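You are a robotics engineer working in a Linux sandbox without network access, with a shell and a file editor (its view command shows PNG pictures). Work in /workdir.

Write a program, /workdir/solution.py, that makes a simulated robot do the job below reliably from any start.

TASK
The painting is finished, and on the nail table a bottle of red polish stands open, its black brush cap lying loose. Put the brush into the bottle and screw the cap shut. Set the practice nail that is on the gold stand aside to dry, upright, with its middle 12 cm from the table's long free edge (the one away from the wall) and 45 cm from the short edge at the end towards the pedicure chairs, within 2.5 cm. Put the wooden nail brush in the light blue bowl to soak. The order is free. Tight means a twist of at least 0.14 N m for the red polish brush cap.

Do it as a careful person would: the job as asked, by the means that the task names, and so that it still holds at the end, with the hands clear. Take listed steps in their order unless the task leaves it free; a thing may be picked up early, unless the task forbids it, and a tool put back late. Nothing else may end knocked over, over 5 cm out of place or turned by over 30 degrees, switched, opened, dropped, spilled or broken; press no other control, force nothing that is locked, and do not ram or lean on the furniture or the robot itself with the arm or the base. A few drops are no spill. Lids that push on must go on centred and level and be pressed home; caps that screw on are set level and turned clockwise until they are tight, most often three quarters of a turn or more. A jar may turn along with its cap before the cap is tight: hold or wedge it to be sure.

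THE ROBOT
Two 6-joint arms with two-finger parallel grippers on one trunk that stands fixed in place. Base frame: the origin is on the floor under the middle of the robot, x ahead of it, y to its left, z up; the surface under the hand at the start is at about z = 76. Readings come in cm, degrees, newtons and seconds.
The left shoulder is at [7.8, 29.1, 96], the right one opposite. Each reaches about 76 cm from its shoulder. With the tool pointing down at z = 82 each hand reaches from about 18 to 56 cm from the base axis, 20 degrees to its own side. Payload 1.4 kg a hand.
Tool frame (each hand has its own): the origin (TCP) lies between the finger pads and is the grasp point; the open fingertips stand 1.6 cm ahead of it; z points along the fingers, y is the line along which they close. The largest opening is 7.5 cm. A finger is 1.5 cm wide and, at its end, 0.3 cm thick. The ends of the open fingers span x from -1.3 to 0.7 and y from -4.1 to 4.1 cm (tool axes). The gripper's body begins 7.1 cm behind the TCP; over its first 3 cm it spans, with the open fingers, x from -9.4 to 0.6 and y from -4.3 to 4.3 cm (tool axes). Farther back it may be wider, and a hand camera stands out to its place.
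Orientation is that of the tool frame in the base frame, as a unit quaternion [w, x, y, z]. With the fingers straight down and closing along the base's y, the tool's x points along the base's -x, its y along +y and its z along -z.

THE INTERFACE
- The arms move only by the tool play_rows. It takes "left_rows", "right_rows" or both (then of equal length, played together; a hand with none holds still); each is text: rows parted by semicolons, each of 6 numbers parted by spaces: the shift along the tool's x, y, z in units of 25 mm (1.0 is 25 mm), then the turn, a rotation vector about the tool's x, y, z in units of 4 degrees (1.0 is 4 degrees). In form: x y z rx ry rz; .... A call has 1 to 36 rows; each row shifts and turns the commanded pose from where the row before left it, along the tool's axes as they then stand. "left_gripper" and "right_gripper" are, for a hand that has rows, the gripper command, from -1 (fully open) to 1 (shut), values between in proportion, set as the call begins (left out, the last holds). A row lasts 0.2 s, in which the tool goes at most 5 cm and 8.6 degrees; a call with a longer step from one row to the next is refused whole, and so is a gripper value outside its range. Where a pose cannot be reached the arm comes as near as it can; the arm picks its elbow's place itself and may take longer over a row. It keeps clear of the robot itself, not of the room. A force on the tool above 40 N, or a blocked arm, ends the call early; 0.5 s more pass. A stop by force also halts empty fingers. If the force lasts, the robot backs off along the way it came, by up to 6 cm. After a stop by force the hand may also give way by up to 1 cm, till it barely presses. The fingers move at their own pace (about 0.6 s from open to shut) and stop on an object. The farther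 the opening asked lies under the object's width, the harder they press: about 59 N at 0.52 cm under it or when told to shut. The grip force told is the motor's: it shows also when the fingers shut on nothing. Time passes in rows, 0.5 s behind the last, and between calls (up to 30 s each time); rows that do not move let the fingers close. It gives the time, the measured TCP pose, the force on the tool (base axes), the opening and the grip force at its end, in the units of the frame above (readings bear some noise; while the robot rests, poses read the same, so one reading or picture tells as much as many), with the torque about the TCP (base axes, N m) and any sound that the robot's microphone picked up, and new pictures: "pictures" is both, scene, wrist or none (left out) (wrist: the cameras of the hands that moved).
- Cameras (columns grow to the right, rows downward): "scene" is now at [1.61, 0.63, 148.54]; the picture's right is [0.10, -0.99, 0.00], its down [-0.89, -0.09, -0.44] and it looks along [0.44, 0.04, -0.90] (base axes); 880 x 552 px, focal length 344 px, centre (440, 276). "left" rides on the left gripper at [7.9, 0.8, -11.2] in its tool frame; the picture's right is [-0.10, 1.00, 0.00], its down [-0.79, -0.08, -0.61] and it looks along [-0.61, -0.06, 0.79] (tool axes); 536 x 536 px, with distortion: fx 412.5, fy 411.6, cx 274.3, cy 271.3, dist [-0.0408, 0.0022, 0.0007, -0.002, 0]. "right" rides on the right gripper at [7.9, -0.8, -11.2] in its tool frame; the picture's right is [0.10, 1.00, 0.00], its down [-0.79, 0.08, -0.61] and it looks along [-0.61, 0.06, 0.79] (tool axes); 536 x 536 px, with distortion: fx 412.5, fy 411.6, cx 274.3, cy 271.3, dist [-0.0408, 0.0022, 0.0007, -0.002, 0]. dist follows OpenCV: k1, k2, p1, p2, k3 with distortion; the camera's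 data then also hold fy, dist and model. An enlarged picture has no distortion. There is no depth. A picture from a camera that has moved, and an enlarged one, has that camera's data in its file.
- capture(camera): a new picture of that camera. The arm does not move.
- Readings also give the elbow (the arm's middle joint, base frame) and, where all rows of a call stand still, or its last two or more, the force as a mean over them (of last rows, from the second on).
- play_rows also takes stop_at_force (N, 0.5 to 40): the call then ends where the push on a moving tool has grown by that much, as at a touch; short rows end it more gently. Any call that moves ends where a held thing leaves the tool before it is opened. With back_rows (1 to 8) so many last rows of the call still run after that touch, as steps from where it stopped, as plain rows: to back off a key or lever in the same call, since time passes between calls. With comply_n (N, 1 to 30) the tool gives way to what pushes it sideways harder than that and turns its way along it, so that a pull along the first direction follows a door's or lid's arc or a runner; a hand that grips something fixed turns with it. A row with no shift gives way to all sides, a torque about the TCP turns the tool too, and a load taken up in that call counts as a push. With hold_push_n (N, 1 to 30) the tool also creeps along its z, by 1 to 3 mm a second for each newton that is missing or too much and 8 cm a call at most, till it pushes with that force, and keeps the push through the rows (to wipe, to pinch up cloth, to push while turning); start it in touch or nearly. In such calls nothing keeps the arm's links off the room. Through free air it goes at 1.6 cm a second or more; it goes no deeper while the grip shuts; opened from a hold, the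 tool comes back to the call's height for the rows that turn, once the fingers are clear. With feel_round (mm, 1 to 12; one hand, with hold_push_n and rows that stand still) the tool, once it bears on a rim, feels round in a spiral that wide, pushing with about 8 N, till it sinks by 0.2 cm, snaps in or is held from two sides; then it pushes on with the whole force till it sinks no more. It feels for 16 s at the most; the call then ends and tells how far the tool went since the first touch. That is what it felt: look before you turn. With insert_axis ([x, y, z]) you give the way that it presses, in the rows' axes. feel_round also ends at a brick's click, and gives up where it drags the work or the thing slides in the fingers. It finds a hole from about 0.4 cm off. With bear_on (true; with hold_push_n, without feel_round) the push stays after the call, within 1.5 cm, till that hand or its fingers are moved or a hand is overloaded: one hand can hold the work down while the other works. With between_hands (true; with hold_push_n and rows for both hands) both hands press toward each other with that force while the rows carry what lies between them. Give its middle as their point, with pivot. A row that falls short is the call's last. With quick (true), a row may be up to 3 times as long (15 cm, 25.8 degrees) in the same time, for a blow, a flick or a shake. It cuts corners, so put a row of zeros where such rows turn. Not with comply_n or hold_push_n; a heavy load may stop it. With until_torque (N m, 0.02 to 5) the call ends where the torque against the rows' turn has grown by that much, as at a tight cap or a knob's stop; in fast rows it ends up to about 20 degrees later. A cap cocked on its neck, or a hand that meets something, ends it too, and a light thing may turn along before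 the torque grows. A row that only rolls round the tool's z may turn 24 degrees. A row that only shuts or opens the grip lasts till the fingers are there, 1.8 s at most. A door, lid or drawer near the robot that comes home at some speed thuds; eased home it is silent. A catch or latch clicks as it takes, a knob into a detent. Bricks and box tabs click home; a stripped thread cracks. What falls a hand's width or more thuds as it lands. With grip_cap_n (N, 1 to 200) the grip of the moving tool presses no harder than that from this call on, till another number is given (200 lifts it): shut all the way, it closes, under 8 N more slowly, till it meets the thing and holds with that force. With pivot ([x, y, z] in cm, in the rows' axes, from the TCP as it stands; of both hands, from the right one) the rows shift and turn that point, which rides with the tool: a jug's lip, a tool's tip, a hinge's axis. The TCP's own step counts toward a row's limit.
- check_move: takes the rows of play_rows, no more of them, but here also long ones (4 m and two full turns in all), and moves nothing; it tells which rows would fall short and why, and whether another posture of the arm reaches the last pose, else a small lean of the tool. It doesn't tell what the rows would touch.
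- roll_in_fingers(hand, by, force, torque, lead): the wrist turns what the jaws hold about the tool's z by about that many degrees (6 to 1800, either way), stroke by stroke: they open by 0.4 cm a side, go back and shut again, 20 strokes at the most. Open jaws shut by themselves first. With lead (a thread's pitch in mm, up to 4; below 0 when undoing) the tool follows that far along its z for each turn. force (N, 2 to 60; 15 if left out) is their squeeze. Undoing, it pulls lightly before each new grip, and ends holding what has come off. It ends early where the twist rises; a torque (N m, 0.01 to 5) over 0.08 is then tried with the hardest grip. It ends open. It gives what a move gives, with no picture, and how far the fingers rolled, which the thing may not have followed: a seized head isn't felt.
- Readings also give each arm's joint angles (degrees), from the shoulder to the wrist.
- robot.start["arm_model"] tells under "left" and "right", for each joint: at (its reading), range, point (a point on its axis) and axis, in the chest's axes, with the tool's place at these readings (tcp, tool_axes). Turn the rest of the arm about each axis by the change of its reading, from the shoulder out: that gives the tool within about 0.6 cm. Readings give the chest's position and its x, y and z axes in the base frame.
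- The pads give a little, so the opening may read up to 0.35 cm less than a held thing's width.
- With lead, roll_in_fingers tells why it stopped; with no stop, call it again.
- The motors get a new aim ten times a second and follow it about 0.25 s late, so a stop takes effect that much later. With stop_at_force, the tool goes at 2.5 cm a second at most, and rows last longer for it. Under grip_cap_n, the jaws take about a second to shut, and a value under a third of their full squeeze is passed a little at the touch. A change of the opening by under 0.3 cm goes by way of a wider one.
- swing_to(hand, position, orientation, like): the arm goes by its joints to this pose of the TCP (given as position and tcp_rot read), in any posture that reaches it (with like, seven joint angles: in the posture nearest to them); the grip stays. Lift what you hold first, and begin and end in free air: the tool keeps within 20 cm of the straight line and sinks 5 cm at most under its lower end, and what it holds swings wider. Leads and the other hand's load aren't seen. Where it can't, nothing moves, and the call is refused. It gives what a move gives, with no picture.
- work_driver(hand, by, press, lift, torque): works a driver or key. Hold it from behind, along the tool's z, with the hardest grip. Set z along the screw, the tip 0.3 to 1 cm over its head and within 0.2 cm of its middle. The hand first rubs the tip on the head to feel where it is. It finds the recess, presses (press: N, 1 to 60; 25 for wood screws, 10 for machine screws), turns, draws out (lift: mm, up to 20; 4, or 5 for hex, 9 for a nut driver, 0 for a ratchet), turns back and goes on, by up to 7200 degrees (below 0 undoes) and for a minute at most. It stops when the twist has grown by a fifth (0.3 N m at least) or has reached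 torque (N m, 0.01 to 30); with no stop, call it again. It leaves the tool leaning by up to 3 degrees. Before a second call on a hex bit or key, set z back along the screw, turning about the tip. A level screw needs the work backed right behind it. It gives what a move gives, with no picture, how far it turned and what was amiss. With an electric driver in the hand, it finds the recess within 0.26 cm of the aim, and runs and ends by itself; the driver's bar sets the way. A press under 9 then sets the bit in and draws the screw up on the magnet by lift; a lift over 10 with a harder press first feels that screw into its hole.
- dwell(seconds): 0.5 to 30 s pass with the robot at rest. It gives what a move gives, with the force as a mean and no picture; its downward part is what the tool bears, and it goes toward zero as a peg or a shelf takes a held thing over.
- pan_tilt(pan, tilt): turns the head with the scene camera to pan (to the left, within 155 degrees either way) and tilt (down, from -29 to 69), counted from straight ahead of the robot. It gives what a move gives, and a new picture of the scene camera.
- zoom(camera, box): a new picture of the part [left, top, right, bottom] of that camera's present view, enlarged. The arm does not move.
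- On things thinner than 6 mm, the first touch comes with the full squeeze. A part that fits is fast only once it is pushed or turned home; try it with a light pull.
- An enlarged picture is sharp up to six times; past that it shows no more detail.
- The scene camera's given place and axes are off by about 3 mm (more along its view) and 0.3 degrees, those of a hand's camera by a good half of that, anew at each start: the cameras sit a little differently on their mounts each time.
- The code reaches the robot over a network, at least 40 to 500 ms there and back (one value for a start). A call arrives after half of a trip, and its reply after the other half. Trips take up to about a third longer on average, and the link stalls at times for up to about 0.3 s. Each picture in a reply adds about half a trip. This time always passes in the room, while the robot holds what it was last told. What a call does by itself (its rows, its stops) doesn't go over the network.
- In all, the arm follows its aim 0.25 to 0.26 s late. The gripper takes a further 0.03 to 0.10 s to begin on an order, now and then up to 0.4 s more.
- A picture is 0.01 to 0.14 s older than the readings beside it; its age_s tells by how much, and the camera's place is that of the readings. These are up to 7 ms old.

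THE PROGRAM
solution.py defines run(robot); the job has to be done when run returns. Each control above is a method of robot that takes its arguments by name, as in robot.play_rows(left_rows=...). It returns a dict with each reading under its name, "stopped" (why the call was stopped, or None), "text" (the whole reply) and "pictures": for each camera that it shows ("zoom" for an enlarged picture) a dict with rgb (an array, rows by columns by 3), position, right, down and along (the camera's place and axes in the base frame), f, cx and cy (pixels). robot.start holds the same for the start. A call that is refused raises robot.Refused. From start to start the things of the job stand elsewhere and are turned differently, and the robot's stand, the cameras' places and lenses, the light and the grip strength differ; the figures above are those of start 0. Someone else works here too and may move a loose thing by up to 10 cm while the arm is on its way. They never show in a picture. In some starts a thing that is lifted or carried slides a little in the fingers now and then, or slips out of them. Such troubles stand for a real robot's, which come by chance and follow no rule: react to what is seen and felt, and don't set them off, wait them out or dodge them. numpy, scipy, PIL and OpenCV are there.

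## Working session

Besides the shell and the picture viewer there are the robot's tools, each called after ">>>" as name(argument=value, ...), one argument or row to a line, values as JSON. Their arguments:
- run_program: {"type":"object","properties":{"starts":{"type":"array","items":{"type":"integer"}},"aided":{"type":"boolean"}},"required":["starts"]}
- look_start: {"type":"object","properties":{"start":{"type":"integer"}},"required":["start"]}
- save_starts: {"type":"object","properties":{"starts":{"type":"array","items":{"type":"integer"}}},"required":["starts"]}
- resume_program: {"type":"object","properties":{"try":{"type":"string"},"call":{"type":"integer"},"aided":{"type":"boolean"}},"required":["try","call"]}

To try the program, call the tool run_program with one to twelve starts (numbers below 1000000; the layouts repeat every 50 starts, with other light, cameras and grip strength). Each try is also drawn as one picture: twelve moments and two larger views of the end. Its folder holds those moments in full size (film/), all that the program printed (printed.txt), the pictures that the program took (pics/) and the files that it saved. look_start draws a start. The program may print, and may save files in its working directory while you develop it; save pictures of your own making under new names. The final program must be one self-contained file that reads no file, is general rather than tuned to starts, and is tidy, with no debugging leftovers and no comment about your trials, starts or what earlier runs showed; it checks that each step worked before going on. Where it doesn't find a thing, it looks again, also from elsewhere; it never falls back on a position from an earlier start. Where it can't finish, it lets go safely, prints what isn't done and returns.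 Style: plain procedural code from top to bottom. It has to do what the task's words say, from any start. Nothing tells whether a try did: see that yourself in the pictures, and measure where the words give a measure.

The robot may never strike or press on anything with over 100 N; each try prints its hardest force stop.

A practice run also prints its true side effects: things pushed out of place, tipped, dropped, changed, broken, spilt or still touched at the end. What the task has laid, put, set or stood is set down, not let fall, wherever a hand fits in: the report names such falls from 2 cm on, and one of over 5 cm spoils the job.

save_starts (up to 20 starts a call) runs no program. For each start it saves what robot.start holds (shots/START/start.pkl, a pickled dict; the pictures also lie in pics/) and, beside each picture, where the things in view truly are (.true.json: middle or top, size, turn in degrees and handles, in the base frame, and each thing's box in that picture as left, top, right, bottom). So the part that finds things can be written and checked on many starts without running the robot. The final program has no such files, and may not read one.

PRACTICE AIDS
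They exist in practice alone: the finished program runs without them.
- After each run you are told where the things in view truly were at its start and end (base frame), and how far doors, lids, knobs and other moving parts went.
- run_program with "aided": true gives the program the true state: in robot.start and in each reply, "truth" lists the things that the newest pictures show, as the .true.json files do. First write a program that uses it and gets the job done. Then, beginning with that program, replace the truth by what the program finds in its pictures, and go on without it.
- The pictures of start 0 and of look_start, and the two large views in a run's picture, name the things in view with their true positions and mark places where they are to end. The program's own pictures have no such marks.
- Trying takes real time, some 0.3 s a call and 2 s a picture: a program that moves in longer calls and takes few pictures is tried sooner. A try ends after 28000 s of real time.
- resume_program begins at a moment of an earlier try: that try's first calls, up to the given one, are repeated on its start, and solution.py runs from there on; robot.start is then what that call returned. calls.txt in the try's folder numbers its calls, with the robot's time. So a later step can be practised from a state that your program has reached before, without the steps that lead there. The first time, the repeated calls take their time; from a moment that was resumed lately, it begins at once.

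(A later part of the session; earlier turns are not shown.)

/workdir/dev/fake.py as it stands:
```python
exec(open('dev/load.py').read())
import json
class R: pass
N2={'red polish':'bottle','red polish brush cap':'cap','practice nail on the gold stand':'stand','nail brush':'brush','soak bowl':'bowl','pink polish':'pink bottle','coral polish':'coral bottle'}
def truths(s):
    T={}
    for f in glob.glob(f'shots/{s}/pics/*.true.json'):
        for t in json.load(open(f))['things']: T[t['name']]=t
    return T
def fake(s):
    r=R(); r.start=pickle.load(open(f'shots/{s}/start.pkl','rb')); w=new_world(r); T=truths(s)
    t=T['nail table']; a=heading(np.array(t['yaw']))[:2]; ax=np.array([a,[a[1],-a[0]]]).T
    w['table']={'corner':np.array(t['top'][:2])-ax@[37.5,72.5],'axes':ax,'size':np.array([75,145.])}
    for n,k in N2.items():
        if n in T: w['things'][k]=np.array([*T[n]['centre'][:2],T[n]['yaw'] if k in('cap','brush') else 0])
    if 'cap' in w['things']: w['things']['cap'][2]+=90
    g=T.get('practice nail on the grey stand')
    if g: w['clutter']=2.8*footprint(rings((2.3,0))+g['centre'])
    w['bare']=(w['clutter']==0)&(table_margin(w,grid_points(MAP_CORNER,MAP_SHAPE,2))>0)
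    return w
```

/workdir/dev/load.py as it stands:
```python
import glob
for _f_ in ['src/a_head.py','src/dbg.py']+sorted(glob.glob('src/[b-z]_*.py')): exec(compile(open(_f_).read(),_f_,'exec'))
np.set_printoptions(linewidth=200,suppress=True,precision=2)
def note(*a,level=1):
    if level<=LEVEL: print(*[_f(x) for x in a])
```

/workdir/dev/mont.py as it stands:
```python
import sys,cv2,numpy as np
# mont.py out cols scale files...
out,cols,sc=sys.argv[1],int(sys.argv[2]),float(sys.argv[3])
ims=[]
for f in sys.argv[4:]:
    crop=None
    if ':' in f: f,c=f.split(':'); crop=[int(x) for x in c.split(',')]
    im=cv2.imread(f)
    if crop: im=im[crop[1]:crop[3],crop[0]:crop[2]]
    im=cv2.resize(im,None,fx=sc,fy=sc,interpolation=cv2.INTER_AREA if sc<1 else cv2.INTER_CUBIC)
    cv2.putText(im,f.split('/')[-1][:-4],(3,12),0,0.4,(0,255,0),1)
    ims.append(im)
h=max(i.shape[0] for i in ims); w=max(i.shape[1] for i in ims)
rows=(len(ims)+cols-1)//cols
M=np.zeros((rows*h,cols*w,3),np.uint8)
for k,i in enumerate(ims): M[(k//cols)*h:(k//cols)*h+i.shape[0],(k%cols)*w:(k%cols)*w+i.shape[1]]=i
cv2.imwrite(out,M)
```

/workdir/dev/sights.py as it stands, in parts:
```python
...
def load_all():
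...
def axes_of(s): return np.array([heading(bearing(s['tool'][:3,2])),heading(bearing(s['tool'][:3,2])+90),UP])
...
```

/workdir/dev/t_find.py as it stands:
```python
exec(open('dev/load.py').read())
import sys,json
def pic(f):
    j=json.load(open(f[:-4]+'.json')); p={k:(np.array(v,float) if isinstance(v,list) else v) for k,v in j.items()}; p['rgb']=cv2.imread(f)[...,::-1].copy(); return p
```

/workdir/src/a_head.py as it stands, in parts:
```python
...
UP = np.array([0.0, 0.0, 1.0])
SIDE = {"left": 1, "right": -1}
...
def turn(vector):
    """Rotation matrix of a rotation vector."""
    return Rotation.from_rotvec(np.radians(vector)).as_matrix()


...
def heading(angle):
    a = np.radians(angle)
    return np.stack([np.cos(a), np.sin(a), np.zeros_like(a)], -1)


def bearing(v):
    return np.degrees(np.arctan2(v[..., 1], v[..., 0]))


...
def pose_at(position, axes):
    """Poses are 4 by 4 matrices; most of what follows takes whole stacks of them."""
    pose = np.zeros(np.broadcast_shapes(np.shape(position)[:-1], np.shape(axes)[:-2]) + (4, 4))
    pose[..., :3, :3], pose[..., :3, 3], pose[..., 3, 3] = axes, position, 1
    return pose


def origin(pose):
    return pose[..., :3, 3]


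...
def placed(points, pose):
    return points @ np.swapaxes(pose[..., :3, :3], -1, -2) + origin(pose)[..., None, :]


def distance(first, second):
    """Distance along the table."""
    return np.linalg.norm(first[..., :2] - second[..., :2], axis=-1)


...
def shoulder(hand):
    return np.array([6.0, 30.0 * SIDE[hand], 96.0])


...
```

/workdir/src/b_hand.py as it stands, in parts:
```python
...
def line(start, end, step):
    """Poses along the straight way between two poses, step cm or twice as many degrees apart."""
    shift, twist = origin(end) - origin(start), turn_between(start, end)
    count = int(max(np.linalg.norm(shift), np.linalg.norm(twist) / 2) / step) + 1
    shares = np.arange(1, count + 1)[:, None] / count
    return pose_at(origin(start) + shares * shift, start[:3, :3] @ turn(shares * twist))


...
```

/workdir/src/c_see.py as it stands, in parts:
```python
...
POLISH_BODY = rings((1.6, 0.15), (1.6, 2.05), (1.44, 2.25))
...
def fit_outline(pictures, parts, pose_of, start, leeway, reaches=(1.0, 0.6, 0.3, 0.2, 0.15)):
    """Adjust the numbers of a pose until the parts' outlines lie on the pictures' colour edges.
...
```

```bash
cd /workdir; cat > /tmp/t.py <<'EOF'
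exec(open('dev/sights.py').read())
import re
S=load_all(); K=np.array([-2,-1,0,1,2.])
S=[s for s in S if distance(origin(s['tool']),s['true'])<2 and origin(s['tool'])[2]<76+8.7]; print(len(S))
for lee,reaches in (([3,3,3],(1.2,0.8,0.8,0.5,0.5,0.3,0.2)),([3,3,.3],(1.2,0.8,0.8,0.5,0.5,0.3,0.2)),([3,3,.1],(1.2,0.8,0.8,0.5,0.5,0.3,0.2)),([3,3,.1],(1.2,0.8,0.5)),([3,3,.3],(1.2,0.8,0.5))):
  R=[]
  for s in S:
    A=axes_of(s); row=[]
    for k in K:
        found, shares = fit_outline([s['picture']], [("reddish", POLISH_BODY)], lambda p: pose_at(p, np.eye(3)), s['foot']+k*A[0],lee, reaches)
        row.append([*(A@(found-s['true'])),shares[0,0]])
    R.append(row)
  R=np.array(R); print(lee,reaches)
  for j in range(5): print('  ',K[j],'depth',np.percentile(R[:,j,0],[0,3,50,97,100]),'side',np.percentile(R[:,j,1],[0,100]),'share',np.percentile(R[:,j,3],[0,50]))
M=[];C=[]
for f in glob.glob('runs/03[4-7]*/more.txt')+glob.glob('runs/040*/more.txt'):
    L=open(f).read().split('\n'); L=[l for l in L if not l.startswith('   drive')]
    for i,l in enumerate(L):
        if l.startswith('  dab'):
            v=np.array([float(x) for x in re.findall(r'-?\d+\.?\d*',l)])
            if v[5]>3 and v[8]<3.15: M.append(float(re.findall(r'-?\d+\.?\d*',L[i+1])[-1]))
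            if v[5]<3: C.append([v[5],v[8]])
print(np.sort(M)); C=np.array(C); print(np.percentile(C,[0,5,20,50,95,99,100],axis=0).T, np.sort(C[C[:,1]<0.3,1]))
EOF
python3 /tmp/t.py
```

```text
74
[3, 3, 3] (1.2, 0.8, 0.8, 0.5, 0.5, 0.3, 0.2)
   -2.0 depth [-0.42 -0.26  0.27  3.12  5.23] side [-0.17  0.8 ] share [0.42 0.83]
   -1.0 depth [-0.4  -0.26  0.24  3.14  5.3 ] side [-0.17  0.81] share [0.64 0.84]
   0.0 depth [-0.26 -0.24  0.23  0.99  1.81] side [-0.17  0.28] share [0.67 0.84]
   1.0 depth [-0.24 -0.16  0.24  1.2   1.98] side [-0.17  0.28] share [0.69 0.85]
   2.0 depth [-0.23 -0.15  0.25  1.26  3.03] side [-0.17  0.47] share [0.61 0.85]
[3, 3, 0.3] (1.2, 0.8, 0.8, 0.5, 0.5, 0.3, 0.2)
   -2.0 depth [-1.7  -0.4   0.1   0.7   0.72] side [-0.38  0.27] share [0.25 0.84]
   -1.0 depth [-0.38 -0.23  0.12  0.71  0.77] side [-0.17  0.27] share [0.66 0.84]
   0.0 depth [-0.27 -0.22  0.15  0.71  0.82] side [-0.17  0.27] share [0.69 0.86]
   1.0 depth [-0.26 -0.16  0.17  0.73  1.12] side [-0.17  0.27] share [0.67 0.86]
   2.0 depth [-0.25 -0.14  0.18  0.74  1.2 ] side [-0.17  0.27] share [0.67 0.86]
[3, 3, 0.1] (1.2, 0.8, 0.8, 0.5, 0.5, 0.3, 0.2)
   -2.0 depth [-3.13 -1.69 -0.01  0.49  0.51] side [-0.52  0.26] share [0.25 0.83]
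   -1.0 depth [-0.46 -0.36  0.    0.49  0.52] side [-0.16  0.26] share [0.55 0.83]
   0.0 depth [-0.45 -0.34  0.05  0.53  0.59] side [-0.16  0.26] share [0.55 0.84]
   1.0 depth [-0.45 -0.34  0.1   0.54  0.78] side [-0.16  0.26] share [0.55 0.85]
   2.0 depth [-0.44 -0.33  0.1   0.54  0.79] side [-0.16  0.26] share [0.55 0.85]
[3, 3, 0.1] (1.2, 0.8, 0.5)
   -2.0 depth [-2.38 -2.    0.07  0.45  0.65] side [-0.27  0.27] share [0.41 0.95]
   -1.0 depth [-0.32 -0.28  0.09  0.52  0.65] side [-0.16  0.27] share [0.72 0.97]
   0.0 depth [-0.31 -0.25  0.14  0.59  0.72] side [-0.16  0.27] share [0.75 0.97]
   1.0 depth [-0.31 -0.24  0.23  0.64  0.86] side [-0.16  0.27] share [0.73 0.95]
   2.0 depth [-0.31 -0.24  0.22  0.64  0.86] side [-0.16  0.27] share [0.73 0.95]
[3, 3, 0.3] (1.2, 0.8, 0.5)
   -2.0 depth [-0.42 -0.2   0.28  1.69  2.56] side [-0.17  0.53] share [0.52 0.97]
   -1.0 depth [-0.41 -0.17  0.27  0.93  1.03] side [-0.17  0.28] share [0.64 0.97]
   0.0 depth [-0.32 -0.2   0.31  0.86  0.94] side [-0.17  0.27] share [0.73 0.97]
   1.0 depth [-0.21 -0.09  0.31  0.87  1.13] side [-0.17  0.27] share [0.73 0.95]
   2.0 depth [-0.2  -0.05  0.35  0.93  2.44] side [-0.17  0.45] share [0.72 0.95]
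[-0.67 -0.31 -0.28 -0.16 -0.12 -0.1  -0.06 -0.06 -0.02 -0.   -0.    0.02  0.05  0.05  0.06  0.06  0.08  0.09  0.11  0.11  0.12  0.14  0.16  0.16  0.18  0.2   0.24  0.24  0.25  0.3   0.32  0.38  0.41
  0.44  0.48  0.59]
[[ 0.52  0.6   0.72  0.85  1.15  1.87  2.24]
 [-0.22 -0.08  0.37  0.49  0.6   1.16  1.47]] [-0.22 -0.16 -0.15 -0.14 -0.12 -0.11 -0.1  -0.1  -0.1  -0.09 -0.08 -0.08 -0.07 -0.07 -0.07 -0.07 -0.07 -0.07 -0.06 -0.06 -0.06 -0.05 -0.03 -0.01 -0.01  0.    0.01  0.01  0.01  0.01  0.03  0.03  0.04
  0.04  0.07  0.09  0.11  0.26]
```

```bash
cd /workdir; cat > dev/t_dab.py <<'EOF'
exec(open('dev/sights.py').read())
import re
E={0:[],1:[]}; ok={0:[],1:[]}; no={0:[],1:[]}
for d in sorted(sum([glob.glob('runs/%s*'%a) for a in sys.argv[2:]],[])):
    fs=sorted(glob.glob(d+'/sight*.pkl'),key=lambda f:int(re.findall(r'(\d+)\.pkl',f)[0]))
    if not fs: continue
    tool=pickle.load(open(fs[0],'rb'))[1]
    A=np.array([heading(bearing(tool[:3,2]))[:2],tool[:2,1]])
    V=[np.array([float(x) for x in re.findall(r'-?\d+\.?\d*',l)]) for l in open(d+'/more.txt') if l.startswith('  dab')]
    V=np.array([v for v in V if len(v)==14])
    if not len(V): continue
    for k,T in ((0,V[V[:,5]>3]),(1,V[V[:,5]<3])):
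        ins=T[:,8]<(3.15,0.28)[k]; ok[k]+=list(np.hypot(*T[ins,9:11].T)); no[k]+=list(np.hypot(*T[~ins,9:11].T))
        if len(T)>int(sys.argv[1]):
            print(d,k,len(T)); 
            for v in T[:int(os.environ.get('N',8))]: print('   %d off %s ab %s %.2f be %s %.2f true %s z %.1f tilt %d %d'%(v[0],_f(A@v[1:3]),_f(A@v[3:5]),v[5],_f(A@v[6:8]),v[8],_f(v[9:11]),v[11],v[12],v[13]))
        T=T[~ins]
        if len(T)>2: E[k].append([*(T[:,9:11]-T[:,3:5]@A.T).std(0),*(T[:,9:11]-T[:,6:8]@A.T).std(0),*(T[:,9:11]-T[:,6:8]@A.T).mean(0),*((T[:,6:8]-T[:,3:5])@A.T).mean(0)])
for k in E: print(k,len(E[k]),np.mean(E[k],0),'in',len(ok[k]),np.percentile(ok[k],[50,90]),'miss',len(no[k]),np.percentile(no[k],[5,25,50,75,100]))
EOF
python3 dev/t_dab.py 9 034 035 036 037 040
```

```text
runs/034_start9 1 45
   0 off [0. 0.] ab [0.02 0.04] 0.90 be [0.69 -0.35] 0.53 true [0.27 -0.07] z 81.1 tilt 2 0
   1 off [-0.13 -0.02] ab [0.11 -0.19] 1.12 be [0.3 -0.36] 0.56 true [-0.17 -0.1] z 81.1 tilt 1 0
   2 off [-0.13 -0.02] ab [0.09 -0.18] 1.01 be [0.31 -0.23] 0.55 true [-0.09 -0.05] z 81.1 tilt 1 2
   3 off [-0.13 -0.02] ab [-0.09 -0.09] 0.77 be [0.13 -0.05] 0.54 true [-0.41 0.1] z 81.1 tilt 1 0
   4 off [0.16 0.02] ab [0.17 0.03] 0.83 be [0.36 -0.] 0.56 true [-0.19 0.12] z 81.1 tilt 1 2
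   5 off [-0.15 0.05] ab [-0.2 0.15] 0.91 be [0.06 -0.04] 0.53 true [-0.33 0.15] z 81.1 tilt 1 0
   6 off [-0.18 0.01] ab [-0.14 0.04] 0.97 be [0.19 -0.12] 0.52 true [-0.27 0.07] z 81.1 tilt 1 1
   7 off [-0.27 -0.04] ab [-0.18 -0.06] 0.86 be [0.04 -0.23] 0.53 true [-0.27 0.07] z 81.1 tilt 2 0
runs/036_start15 1 13
   0 off [0. 0.] ab [0.06 -0.09] 0.85 be [0.48 0.12] 0.40 true [-0. 0.1] z 81.1 tilt 2 3
   1 off [-0.07 0.03] ab [-0.05 -0.04] 0.60 be [0.06 0.12] 0.46 true [-0.3 0.08] z 81.1 tilt 1 1
   2 off [0.1 0.06] ab [0.11 0.13] 0.87 be [0.19 0.16] 0.45 true [-0.11 0.29] z 81.1 tilt 1 0
   3 off [-0.15 0.04] ab [-0.19 0.1] 0.60 be [-0.12 0.14] 0.49 true [-0.4 0.07] z 81.2 tilt 1 1
   4 off [0.2 -0.02] ab [0.06 0.06] 0.98 be [0.18 0.] 0.45 true [-0.2 0.09] z 81.1 tilt 1 1
   0 off [0. 0.] ab [0.01 0.09] 0.82 be [0.33 0.19] 0.42 true [-0.01 0.2] z 81.2 tilt 2 3
   1 off [-0.03 -0.05] ab [0.01 -0.03] 0.70 be [0.04 0.03] 0.40 true [-0.1 -0.01] z 81.1 tilt 1 0
   2 off [-0.15 -0.01] ab [-0.11 -0.01] 0.86 be [-0.01 0.05] 0.40 true [-0.2 -0.01] z 81.1 tilt 1 1
runs/036_start6 1 14
   0 off [0. 0.] ab [0.17 0.18] 1.12 be [0.39 0.34] 0.47 true [0.18 0.26] z 81.2 tilt 3 1
   1 off [0. 0.] ab [0. -0.02] 0.76 be [0.12 0.11] 0.54 true [-0.07 0.12] z 81.2 tilt 4 0
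   2 off [-0.15 0.01] ab [-0.16 -0.02] 0.81 be [-0.04 0.11] 0.53 true [-0.19 0.06] z 81.2 tilt 3 0
   3 off [0.15 -0.01] ab [0.18 -0.02] 0.65 be [0.09 0.07] 0.50 true [-0.07 0.12] z 81.2 tilt 4 0
   4 off [-0.05 0.09] ab [-0.09 0.21] 0.78 be [-0.04 0.16] 0.51 true [-0.26 0.18] z 81.2 tilt 4 0
   0 off [0. 0.] ab [0.07 0.13] 0.82 be [0.23 0.21] 0.41 true [-0.04 0.22] z 81.2 tilt 3 2
   1 off [-0.06 -0.01] ab [0.02 0.02] 0.65 be [-0.08 0.05] 0.42 true [-0.29 0.09] z 81.2 tilt 4 0
   2 off [-0.13 -0.01] ab [-0.08 -0.03] 0.83 be [-0.07 0.18] 0.40 true [-0.22 -0.04] z 81.2 tilt 4 1
runs/037_start29 1 22
   0 off [0. 0.] ab [0.12 0.05] 1.15 be [0.38 0.28] 0.55 true [0.23 0.17] z 81.2 tilt 2 2
   1 off [-0.05 -0.02] ab [0.07 0.11] 1.04 be [0.05 0.2] 0.50 true [0.03 0.2] z 81.2 tilt 2 0
   2 off [-0.07 -0.02] ab [-0.05 0.03] 0.81 be [0.04 0.12] 0.50 true [0.03 0.2] z 81.2 tilt 2 0
   3 off [0.04 -0.08] ab [-0.07 0.03] 0.77 be [0.12 0.03] 0.51 true [0.03 0.2] z 81.2 tilt 2 0
   4 off [0.06 -0.08] ab [-0.03 -0.01] 0.81 be [0.17 0.03] 0.55 true [0.03 0.2] z 81.2 tilt 2 0
   0 off [0. 0.] ab [0.11 0.08] 1.06 be [0.22 0.22] 0.50 true [0.15 0.28] z 81.2 tilt 2 1
   1 off [-0.05 -0.02] ab [-0.17 -0.1] 0.91 be [0.13 0.21] 0.52 true [0.05 0.3] z 81.2 tilt 2 0
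   2 off [-0.03 0.] ab [0.01 0.02] 0.70 be [0.05 0.11] 0.52 true [-0.05 0.31] z 81.2 tilt 2 1
runs/037_start38 1 14
   0 off [0. 0.] ab [-0.05 0.08] 0.90 be [0.21 -0.18] 0.46 true [0.45 -0.03] z 81.1 tilt 2 1
   1 off [0.08 -0.02] ab [0.04 -0.06] 0.91 be [0.17 -0.07] 0.52 true [0.32 0.02] z 81.1 tilt 3 0
   2 off [-0.15 -0.03] ab [-0.01 0.04] 0.96 be [0.14 -0.06] 0.49 true [0.32 0.02] z 81.1 tilt 2 0
   3 off [-0.18 -0.04] ab [-0.19 0.13] 0.88 be [0.13 -0.16] 0.51 true [0.32 0.02] z 81.1 tilt 2 0
   4 off [0.19 0.02] ab [0.19 -0.08] 0.64 be [0.34 -0.2] 0.51 true [0.35 -0.07] z 81.2 tilt 2 2
   0 off [0. 0.] ab [0.01 0.08] 1.11 be [0.29 -0.07] 0.44 true [0.45 -0.03] z 81.2 tilt 2 2
   1 off [-0.09 -0.04] ab [0.11 0.06] 0.92 be [0.05 -0.08] 0.40 true [0.32 0.02] z 81.1 tilt 2 0
   2 off [-0.09 -0.04] ab [-0.07 -0.05] 0.64 be [0.13 -0.19] 0.43 true [0.35 -0.07] z 81.1 tilt 2 0
0 10 [ 0.09  0.14  0.07  0.08 -0.18  0.12  0.11  0.08] in 36 [0.14 0.26] miss 63 [0.2  0.31 0.4  0.45 0.8 ]
1 14 [ 0.13  0.11  0.09  0.09 -0.05  0.11  0.18  0.06] in 38 [0.1  0.14] miss 162 [0.1  0.16 0.25 0.32 1.93]
```

```bash
cd /workdir; cat > dev/t_lay.py <<'EOF'
exec(open('dev/fake.py').read())
im=np.full((760,1300,3),255,np.uint8)
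def px(p): return (int(650-p[1]*12),int(200-p[0]*12))
C={'red polish':(0,0,255),'red polish brush cap':(0,0,0),'practice nail on the gold stand':(0,200,255),'nail brush':(40,90,150),'soak bowl':(255,150,0)}
O={}; bases=[]; L={n:[] for n in C}
for s in range(50):
    T=truths(s)
    if 'nail table' not in T: continue
    t=T['nail table']; Rz=turn(t['yaw']*UP)[:2,:2]; o=np.array(t['top'][:2])
    bases.append([*(-o@Rz),-t['yaw']])
    for n,v in T.items():
        if 'centre' not in v: continue
        p=(np.array(v['centre'][:2])-o)@Rz
        if n in C: cv2.circle(im,px(p),4,C[n],-1); L[n].append(p)
        elif 76<v['centre'][2]<90 and abs(p[0])<38 and abs(p[1])<73: O[n]=(p,v['size'],v['yaw']-t['yaw'],v['centre'][2])
for n,(p,sz,yaw,z) in O.items():
    b=placed(np.array([[a*sz[0]/2,b*sz[1]/2,0] for a,b in((1,1),(1,-1),(-1,-1),(-1,1))]),pose_at([*p,0],turn(yaw*UP)))
    cv2.polylines(im,[np.array([px(q) for q in b])],True,(150,150,150),1)
cv2.line(im,px([-37.5,70]),px([-37.5,-70]),(0,0,0),1)
cv2.imwrite('pics/a.png',im); pickle.dump((O,bases,L),open('dev/layout.pkl','wb'))
from collections import Counter
print(Counter(tuple(np.round(b).astype(int).tolist()) for b in bases))
for n in L: print(n,len(L[n]),np.min(L[n],0),np.max(L[n],0))
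EOF
python3 dev/t_lay.py
```

```text
Traceback (most recent call last):
  File "/workdir/dev/t_lay.py", line 15, in <module>
    elif 76<v['centre'][2]<90 and abs(p[0])<38 and abs(p[1])<73: O[n]=(p,v['size'],v['yaw']-t['yaw'],v['centre'][2])
                                                                         ~^^^^^^^^
KeyError: 'size'
```

View /workdir/pics/a.png

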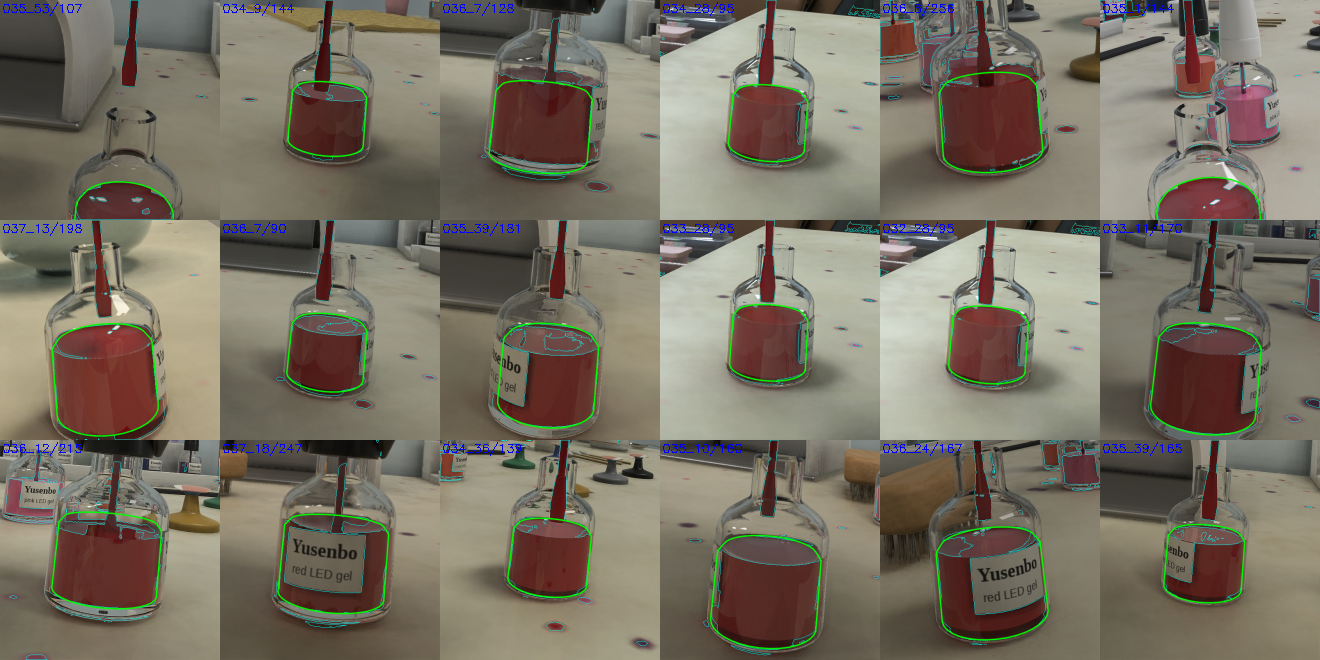

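```bash
cd /workdir; sed -i "s/if 'centre' not in v: continue/if 'centre' not in v or 'size' not in v: continue/; s/int(200-p\[0\]\*12)/int(260-p[0]*12)/" dev/t_lay.py; python3 dev/t_lay.py && python3 -c "
import cv2; cv2.imwrite('/workdir/pics/lay.png',cv2.resize(cv2.imread('/workdir/pics/a.png'),None,fx=.7,fy=.7,interpolation=cv2.INTER_AREA))"
```

```text
Counter({(-66, 8, 0): 12, (-70, 8, 0): 5, (-70, 2, 0): 5, (-56, 38, -45): 5, (-66, 2, 0): 4, (-60, 8, 0): 4, (-70, 12, 0): 3, (-60, 12, 0): 3, (-60, 2, 0): 3, (-65, 7, 45): 2, (-66, 12, 0): 2, (-55, 48, -45): 1, (-50, 43, -45): 1})
red polish 50 [-32.3   4.6] [-3.3 28.5]
red polish brush cap 49 [-20.9  -3.5] [-19.6   1.4]
practice nail on the gold stand 49 [-18.2 -10.6] [ 1.2 10. ]
nail brush 50 [-19.4   9.4] [ 3.9 35.6]
soak bowl 50 [-32.3 -27.1] [-18.5  -7.9]
```

View /workdir/pics/lay.png

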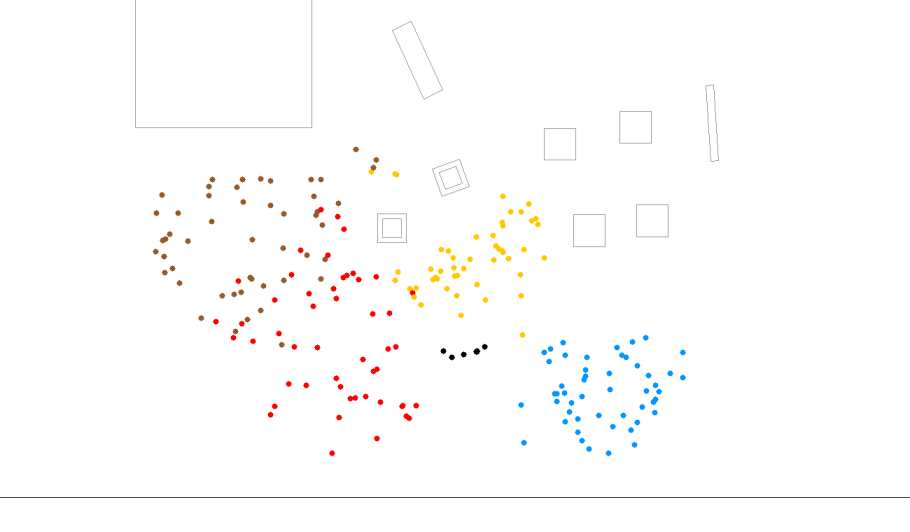

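```bash
cd /workdir; sed -i "s/RAD\[n\]/RAD.get(n,1.8)/; s/get('P',4)/get('P',2)/" dev/sim.py; time python3 dev/sim.py 0-300
```

```text
Still running in the background as job /tmp/bash_jobs.1000/258c66b707af (pid 10297).
```

```bash
cat /tmp/bash_jobs.1000/258c66b707af/stdout; cp /tmp/sim.pkl /workdir/dev/sim0.pkl
```

```text
40 FAIL !moved cap r:ON l:capped bottle SCREW l:capped bottle l:brush r:brush !no stand
115 FAIL r:ON SCREW !moved brush l:brush !no stand
165 FAIL r:cap r:ON SCREW l:brush l:brush l:brush l:brush l:brush l:brush l:brush l:brush l:brush l:brush l:brush l:brush l:brush l:brush l:brush l:brush l:brush l:brush l:brush l
183 FAIL !moved bottle r:cap r:ON r:capped bottle SCREW r:capped bottle r:brush r:brush r:brush r:brush r:brush r:brush r:brush r:brush r:brush r:brush r:brush r:brush r:brush r:b
189 FAIL r:cap l:ON SCREW l:brush l:brush l:brush l:brush l:brush l:brush l:brush l:brush l:brush l:brush l:brush l:brush l:brush l:brush l:brush l:brush l:brush l:brush l:brush l
215 FAIL r:cap l:ON l:capped bottle SCREW l:capped bottle l:brush r:brush !no stand
252 FAIL !moved bottle r:cap r:ON SCREW l:brush r:brush !no stand
283 failed 7 mean stages 7.208480565371024
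```

```bash
cd /workdir; cat > dev/simv.py <<'EOF'
import sys; args=sys.argv[1:]; __name__='x'
exec(open('dev/sim.py').read())
for s in args:
    g,T,b=layout(int(s)); print(s,np.round(b),*[n+' '+_f(p.round(1)) for n,p in T.items() if ' ' not in n])
EOF
python3 dev/simv.py 40 115 165 183 189 215 252; V=1 P=1 python3 dev/sim.py 165 | grep -A1 "plan brush" | head -8; python3 -c "
import pickle,collections
r=pickle.load(open('/tmp/sim.pkl','rb')); print(collections.Counter(x.split(':')[-1] for s,b,l in r if not b for x in l))"; python3 - <<'EOF'
import os; os.chdir('/workdir'); __name__='x'
exec(open('dev/sim.py').read())
print(np.sort([distance(layout(s)[1]['cap'],layout(s)[1]['bowl']) for s in range(300)])[:20])
EOF
```

```text
40 [-66.   8.  -0.] cap [-20.2 -2.4 90.] bowl [-23.6 -22.8 0.] bottle [-5.5 14.4 0.] stand [0.1 8.1 -0.] brush [0.4 27.9 -50.2]
115 [-66.   2.  -0.] cap [-20.2 -2.4 90.] bowl [-32.7 -19.5 -0.] bottle [-28.1 5. -0.] stand [0.8 5.9 0.] brush [-1.5 28. 137.6]
165 [-55.  48. -45.] cap [-20.9 0.5 -13.4] bowl [-20.2 -28.6 0.] bottle [-27.8 16.8 0.] stand [-16.6 -8.2 0.] brush [-10.4 36.8 131.6]
183 [-65.   7.  45.] cap [-19.6 -3.3 106.] bowl [-24.7 -11.5 -0.] bottle [-4.2 16.3 0.] stand [-13.1 -4.2 0.] brush [-1.3 23.9 -2.7]
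189 [-56.  38. -45.] cap [-20.9 0.5 -4.7] bowl [-21.3 -28.4 -0.] bottle [-13.4 12. -0.] stand [-11.7 -1.3 -0.] brush [-9.4 37.4 -159.7]
215 [-70.   2.  -0.] cap [-20.2 -2.4 90.] bowl [-20.1 -18.6 -0.] bottle [-11.6 9.1 -0.] stand [-1. -9.4 0.] brush [-5.2 35.1 -176.]
252 [-70.   2.  -0.] cap [-19.6 -3.3 106.] bowl [-23.5 -21.3 -0.] bottle [-25.5 13.6 -0.] stand [-4.1 -10.3 0.] brush [-7.7 33.6 81.5]
plan brush inf 55.15 [1.58 5.81] [inf inf]
 relay left [0. 0. 0. 0.] [45. 15. 76.] 50.00
plan brush inf 54.83 [1.58 3.17] [inf inf]
 relay left [0. 0. 0. 0.] [45. 15. 76.] 50.00
plan brush inf 54.83 [1.58 3.17] [inf inf]
 relay left [0. 0. 0. 0.] [45. 15. 76.] 50.00
plan brush inf 54.83 [1.58 3.17] [inf inf]
 relay left [0. 0. 0. 0.] [45. 15. 76.] 50.00
Counter()
[ 9.44  9.55  9.67 10.   10.37 10.46 10.67 10.74 10.79 10.83 10.85 10.87 10.92 11.14 11.18 11.29 11.38 11.38 11.39 11.4 ]
```

```bash
cd /workdir; python3 - <<'EOF'
exec(open('dev/fake.py').read())
D={}
for s in range(50):
    T=truths(s)
    for n,k in N2.items():
        if n in T and ' ' not in k: D.setdefault(k,[]).append(min(distance(np.array(T[n]['centre']),shoulder(h)) for h in SIDE))
for k,v in D.items(): print(k,np.sort(v)[[0,1,2,-4,-3,-2,-1]].round(0))
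print(truths(44)['soak bowl'])
EOF
python3 dev/mont.py pics/a.png 3 0.8 runs/039_start44/pics/{032,037}_left.png runs/039_start44/pics/050_right.png; ls runs/039_start45/pics/*_right.png | head -20 | tr '\n' ' '
```

```text
bottle [30. 32. 35. 57. 60. 66. 67.]
cap [21. 21. 37. 54. 54. 54. 54.]
stand [26. 47. 47. 64. 64. 65. 65.]
brush [28. 33. 38. 64. 64. 65. 67.]
bowl [20. 21. 29. 56. 57. 57. 58.]
{'name': 'soak bowl', 'centre': [34.0, -10.4, 78.8], 'size': [14.0, 13.6, 5.6], 'yaw': 90.0, 'tilt': 0, 'foot_top_z': [76.0, 81.6]}
runs/039_start45/pics/000_right.png runs/039_start45/pics/030_right.png runs/039_start45/pics/033_right.png runs/039_start45/pics/035_right.png runs/039_start45/pics/038_right.png runs/039_start45/pics/046_right.png runs/039_start45/pics/049_right.png runs/039_start45/pics/058_right.png runs/039_start45/pics/078_right.png runs/039_start45/pics/081_right.png runs/039_start45/pics/088_right.png runs/039_start45/pics/093_right.png runs/039_start45/pics/095_right.png runs/039_start45/pics/097_right.png runs/039_start45/pics/106_right.png runs/039_start45/pics/113_right.png runs/039_start45/pics/141_right.png runs/039_start45/pics/143_right.png runs/039_start45/pics/295_right.png runs/039_start45/pics/298_right.png 
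```

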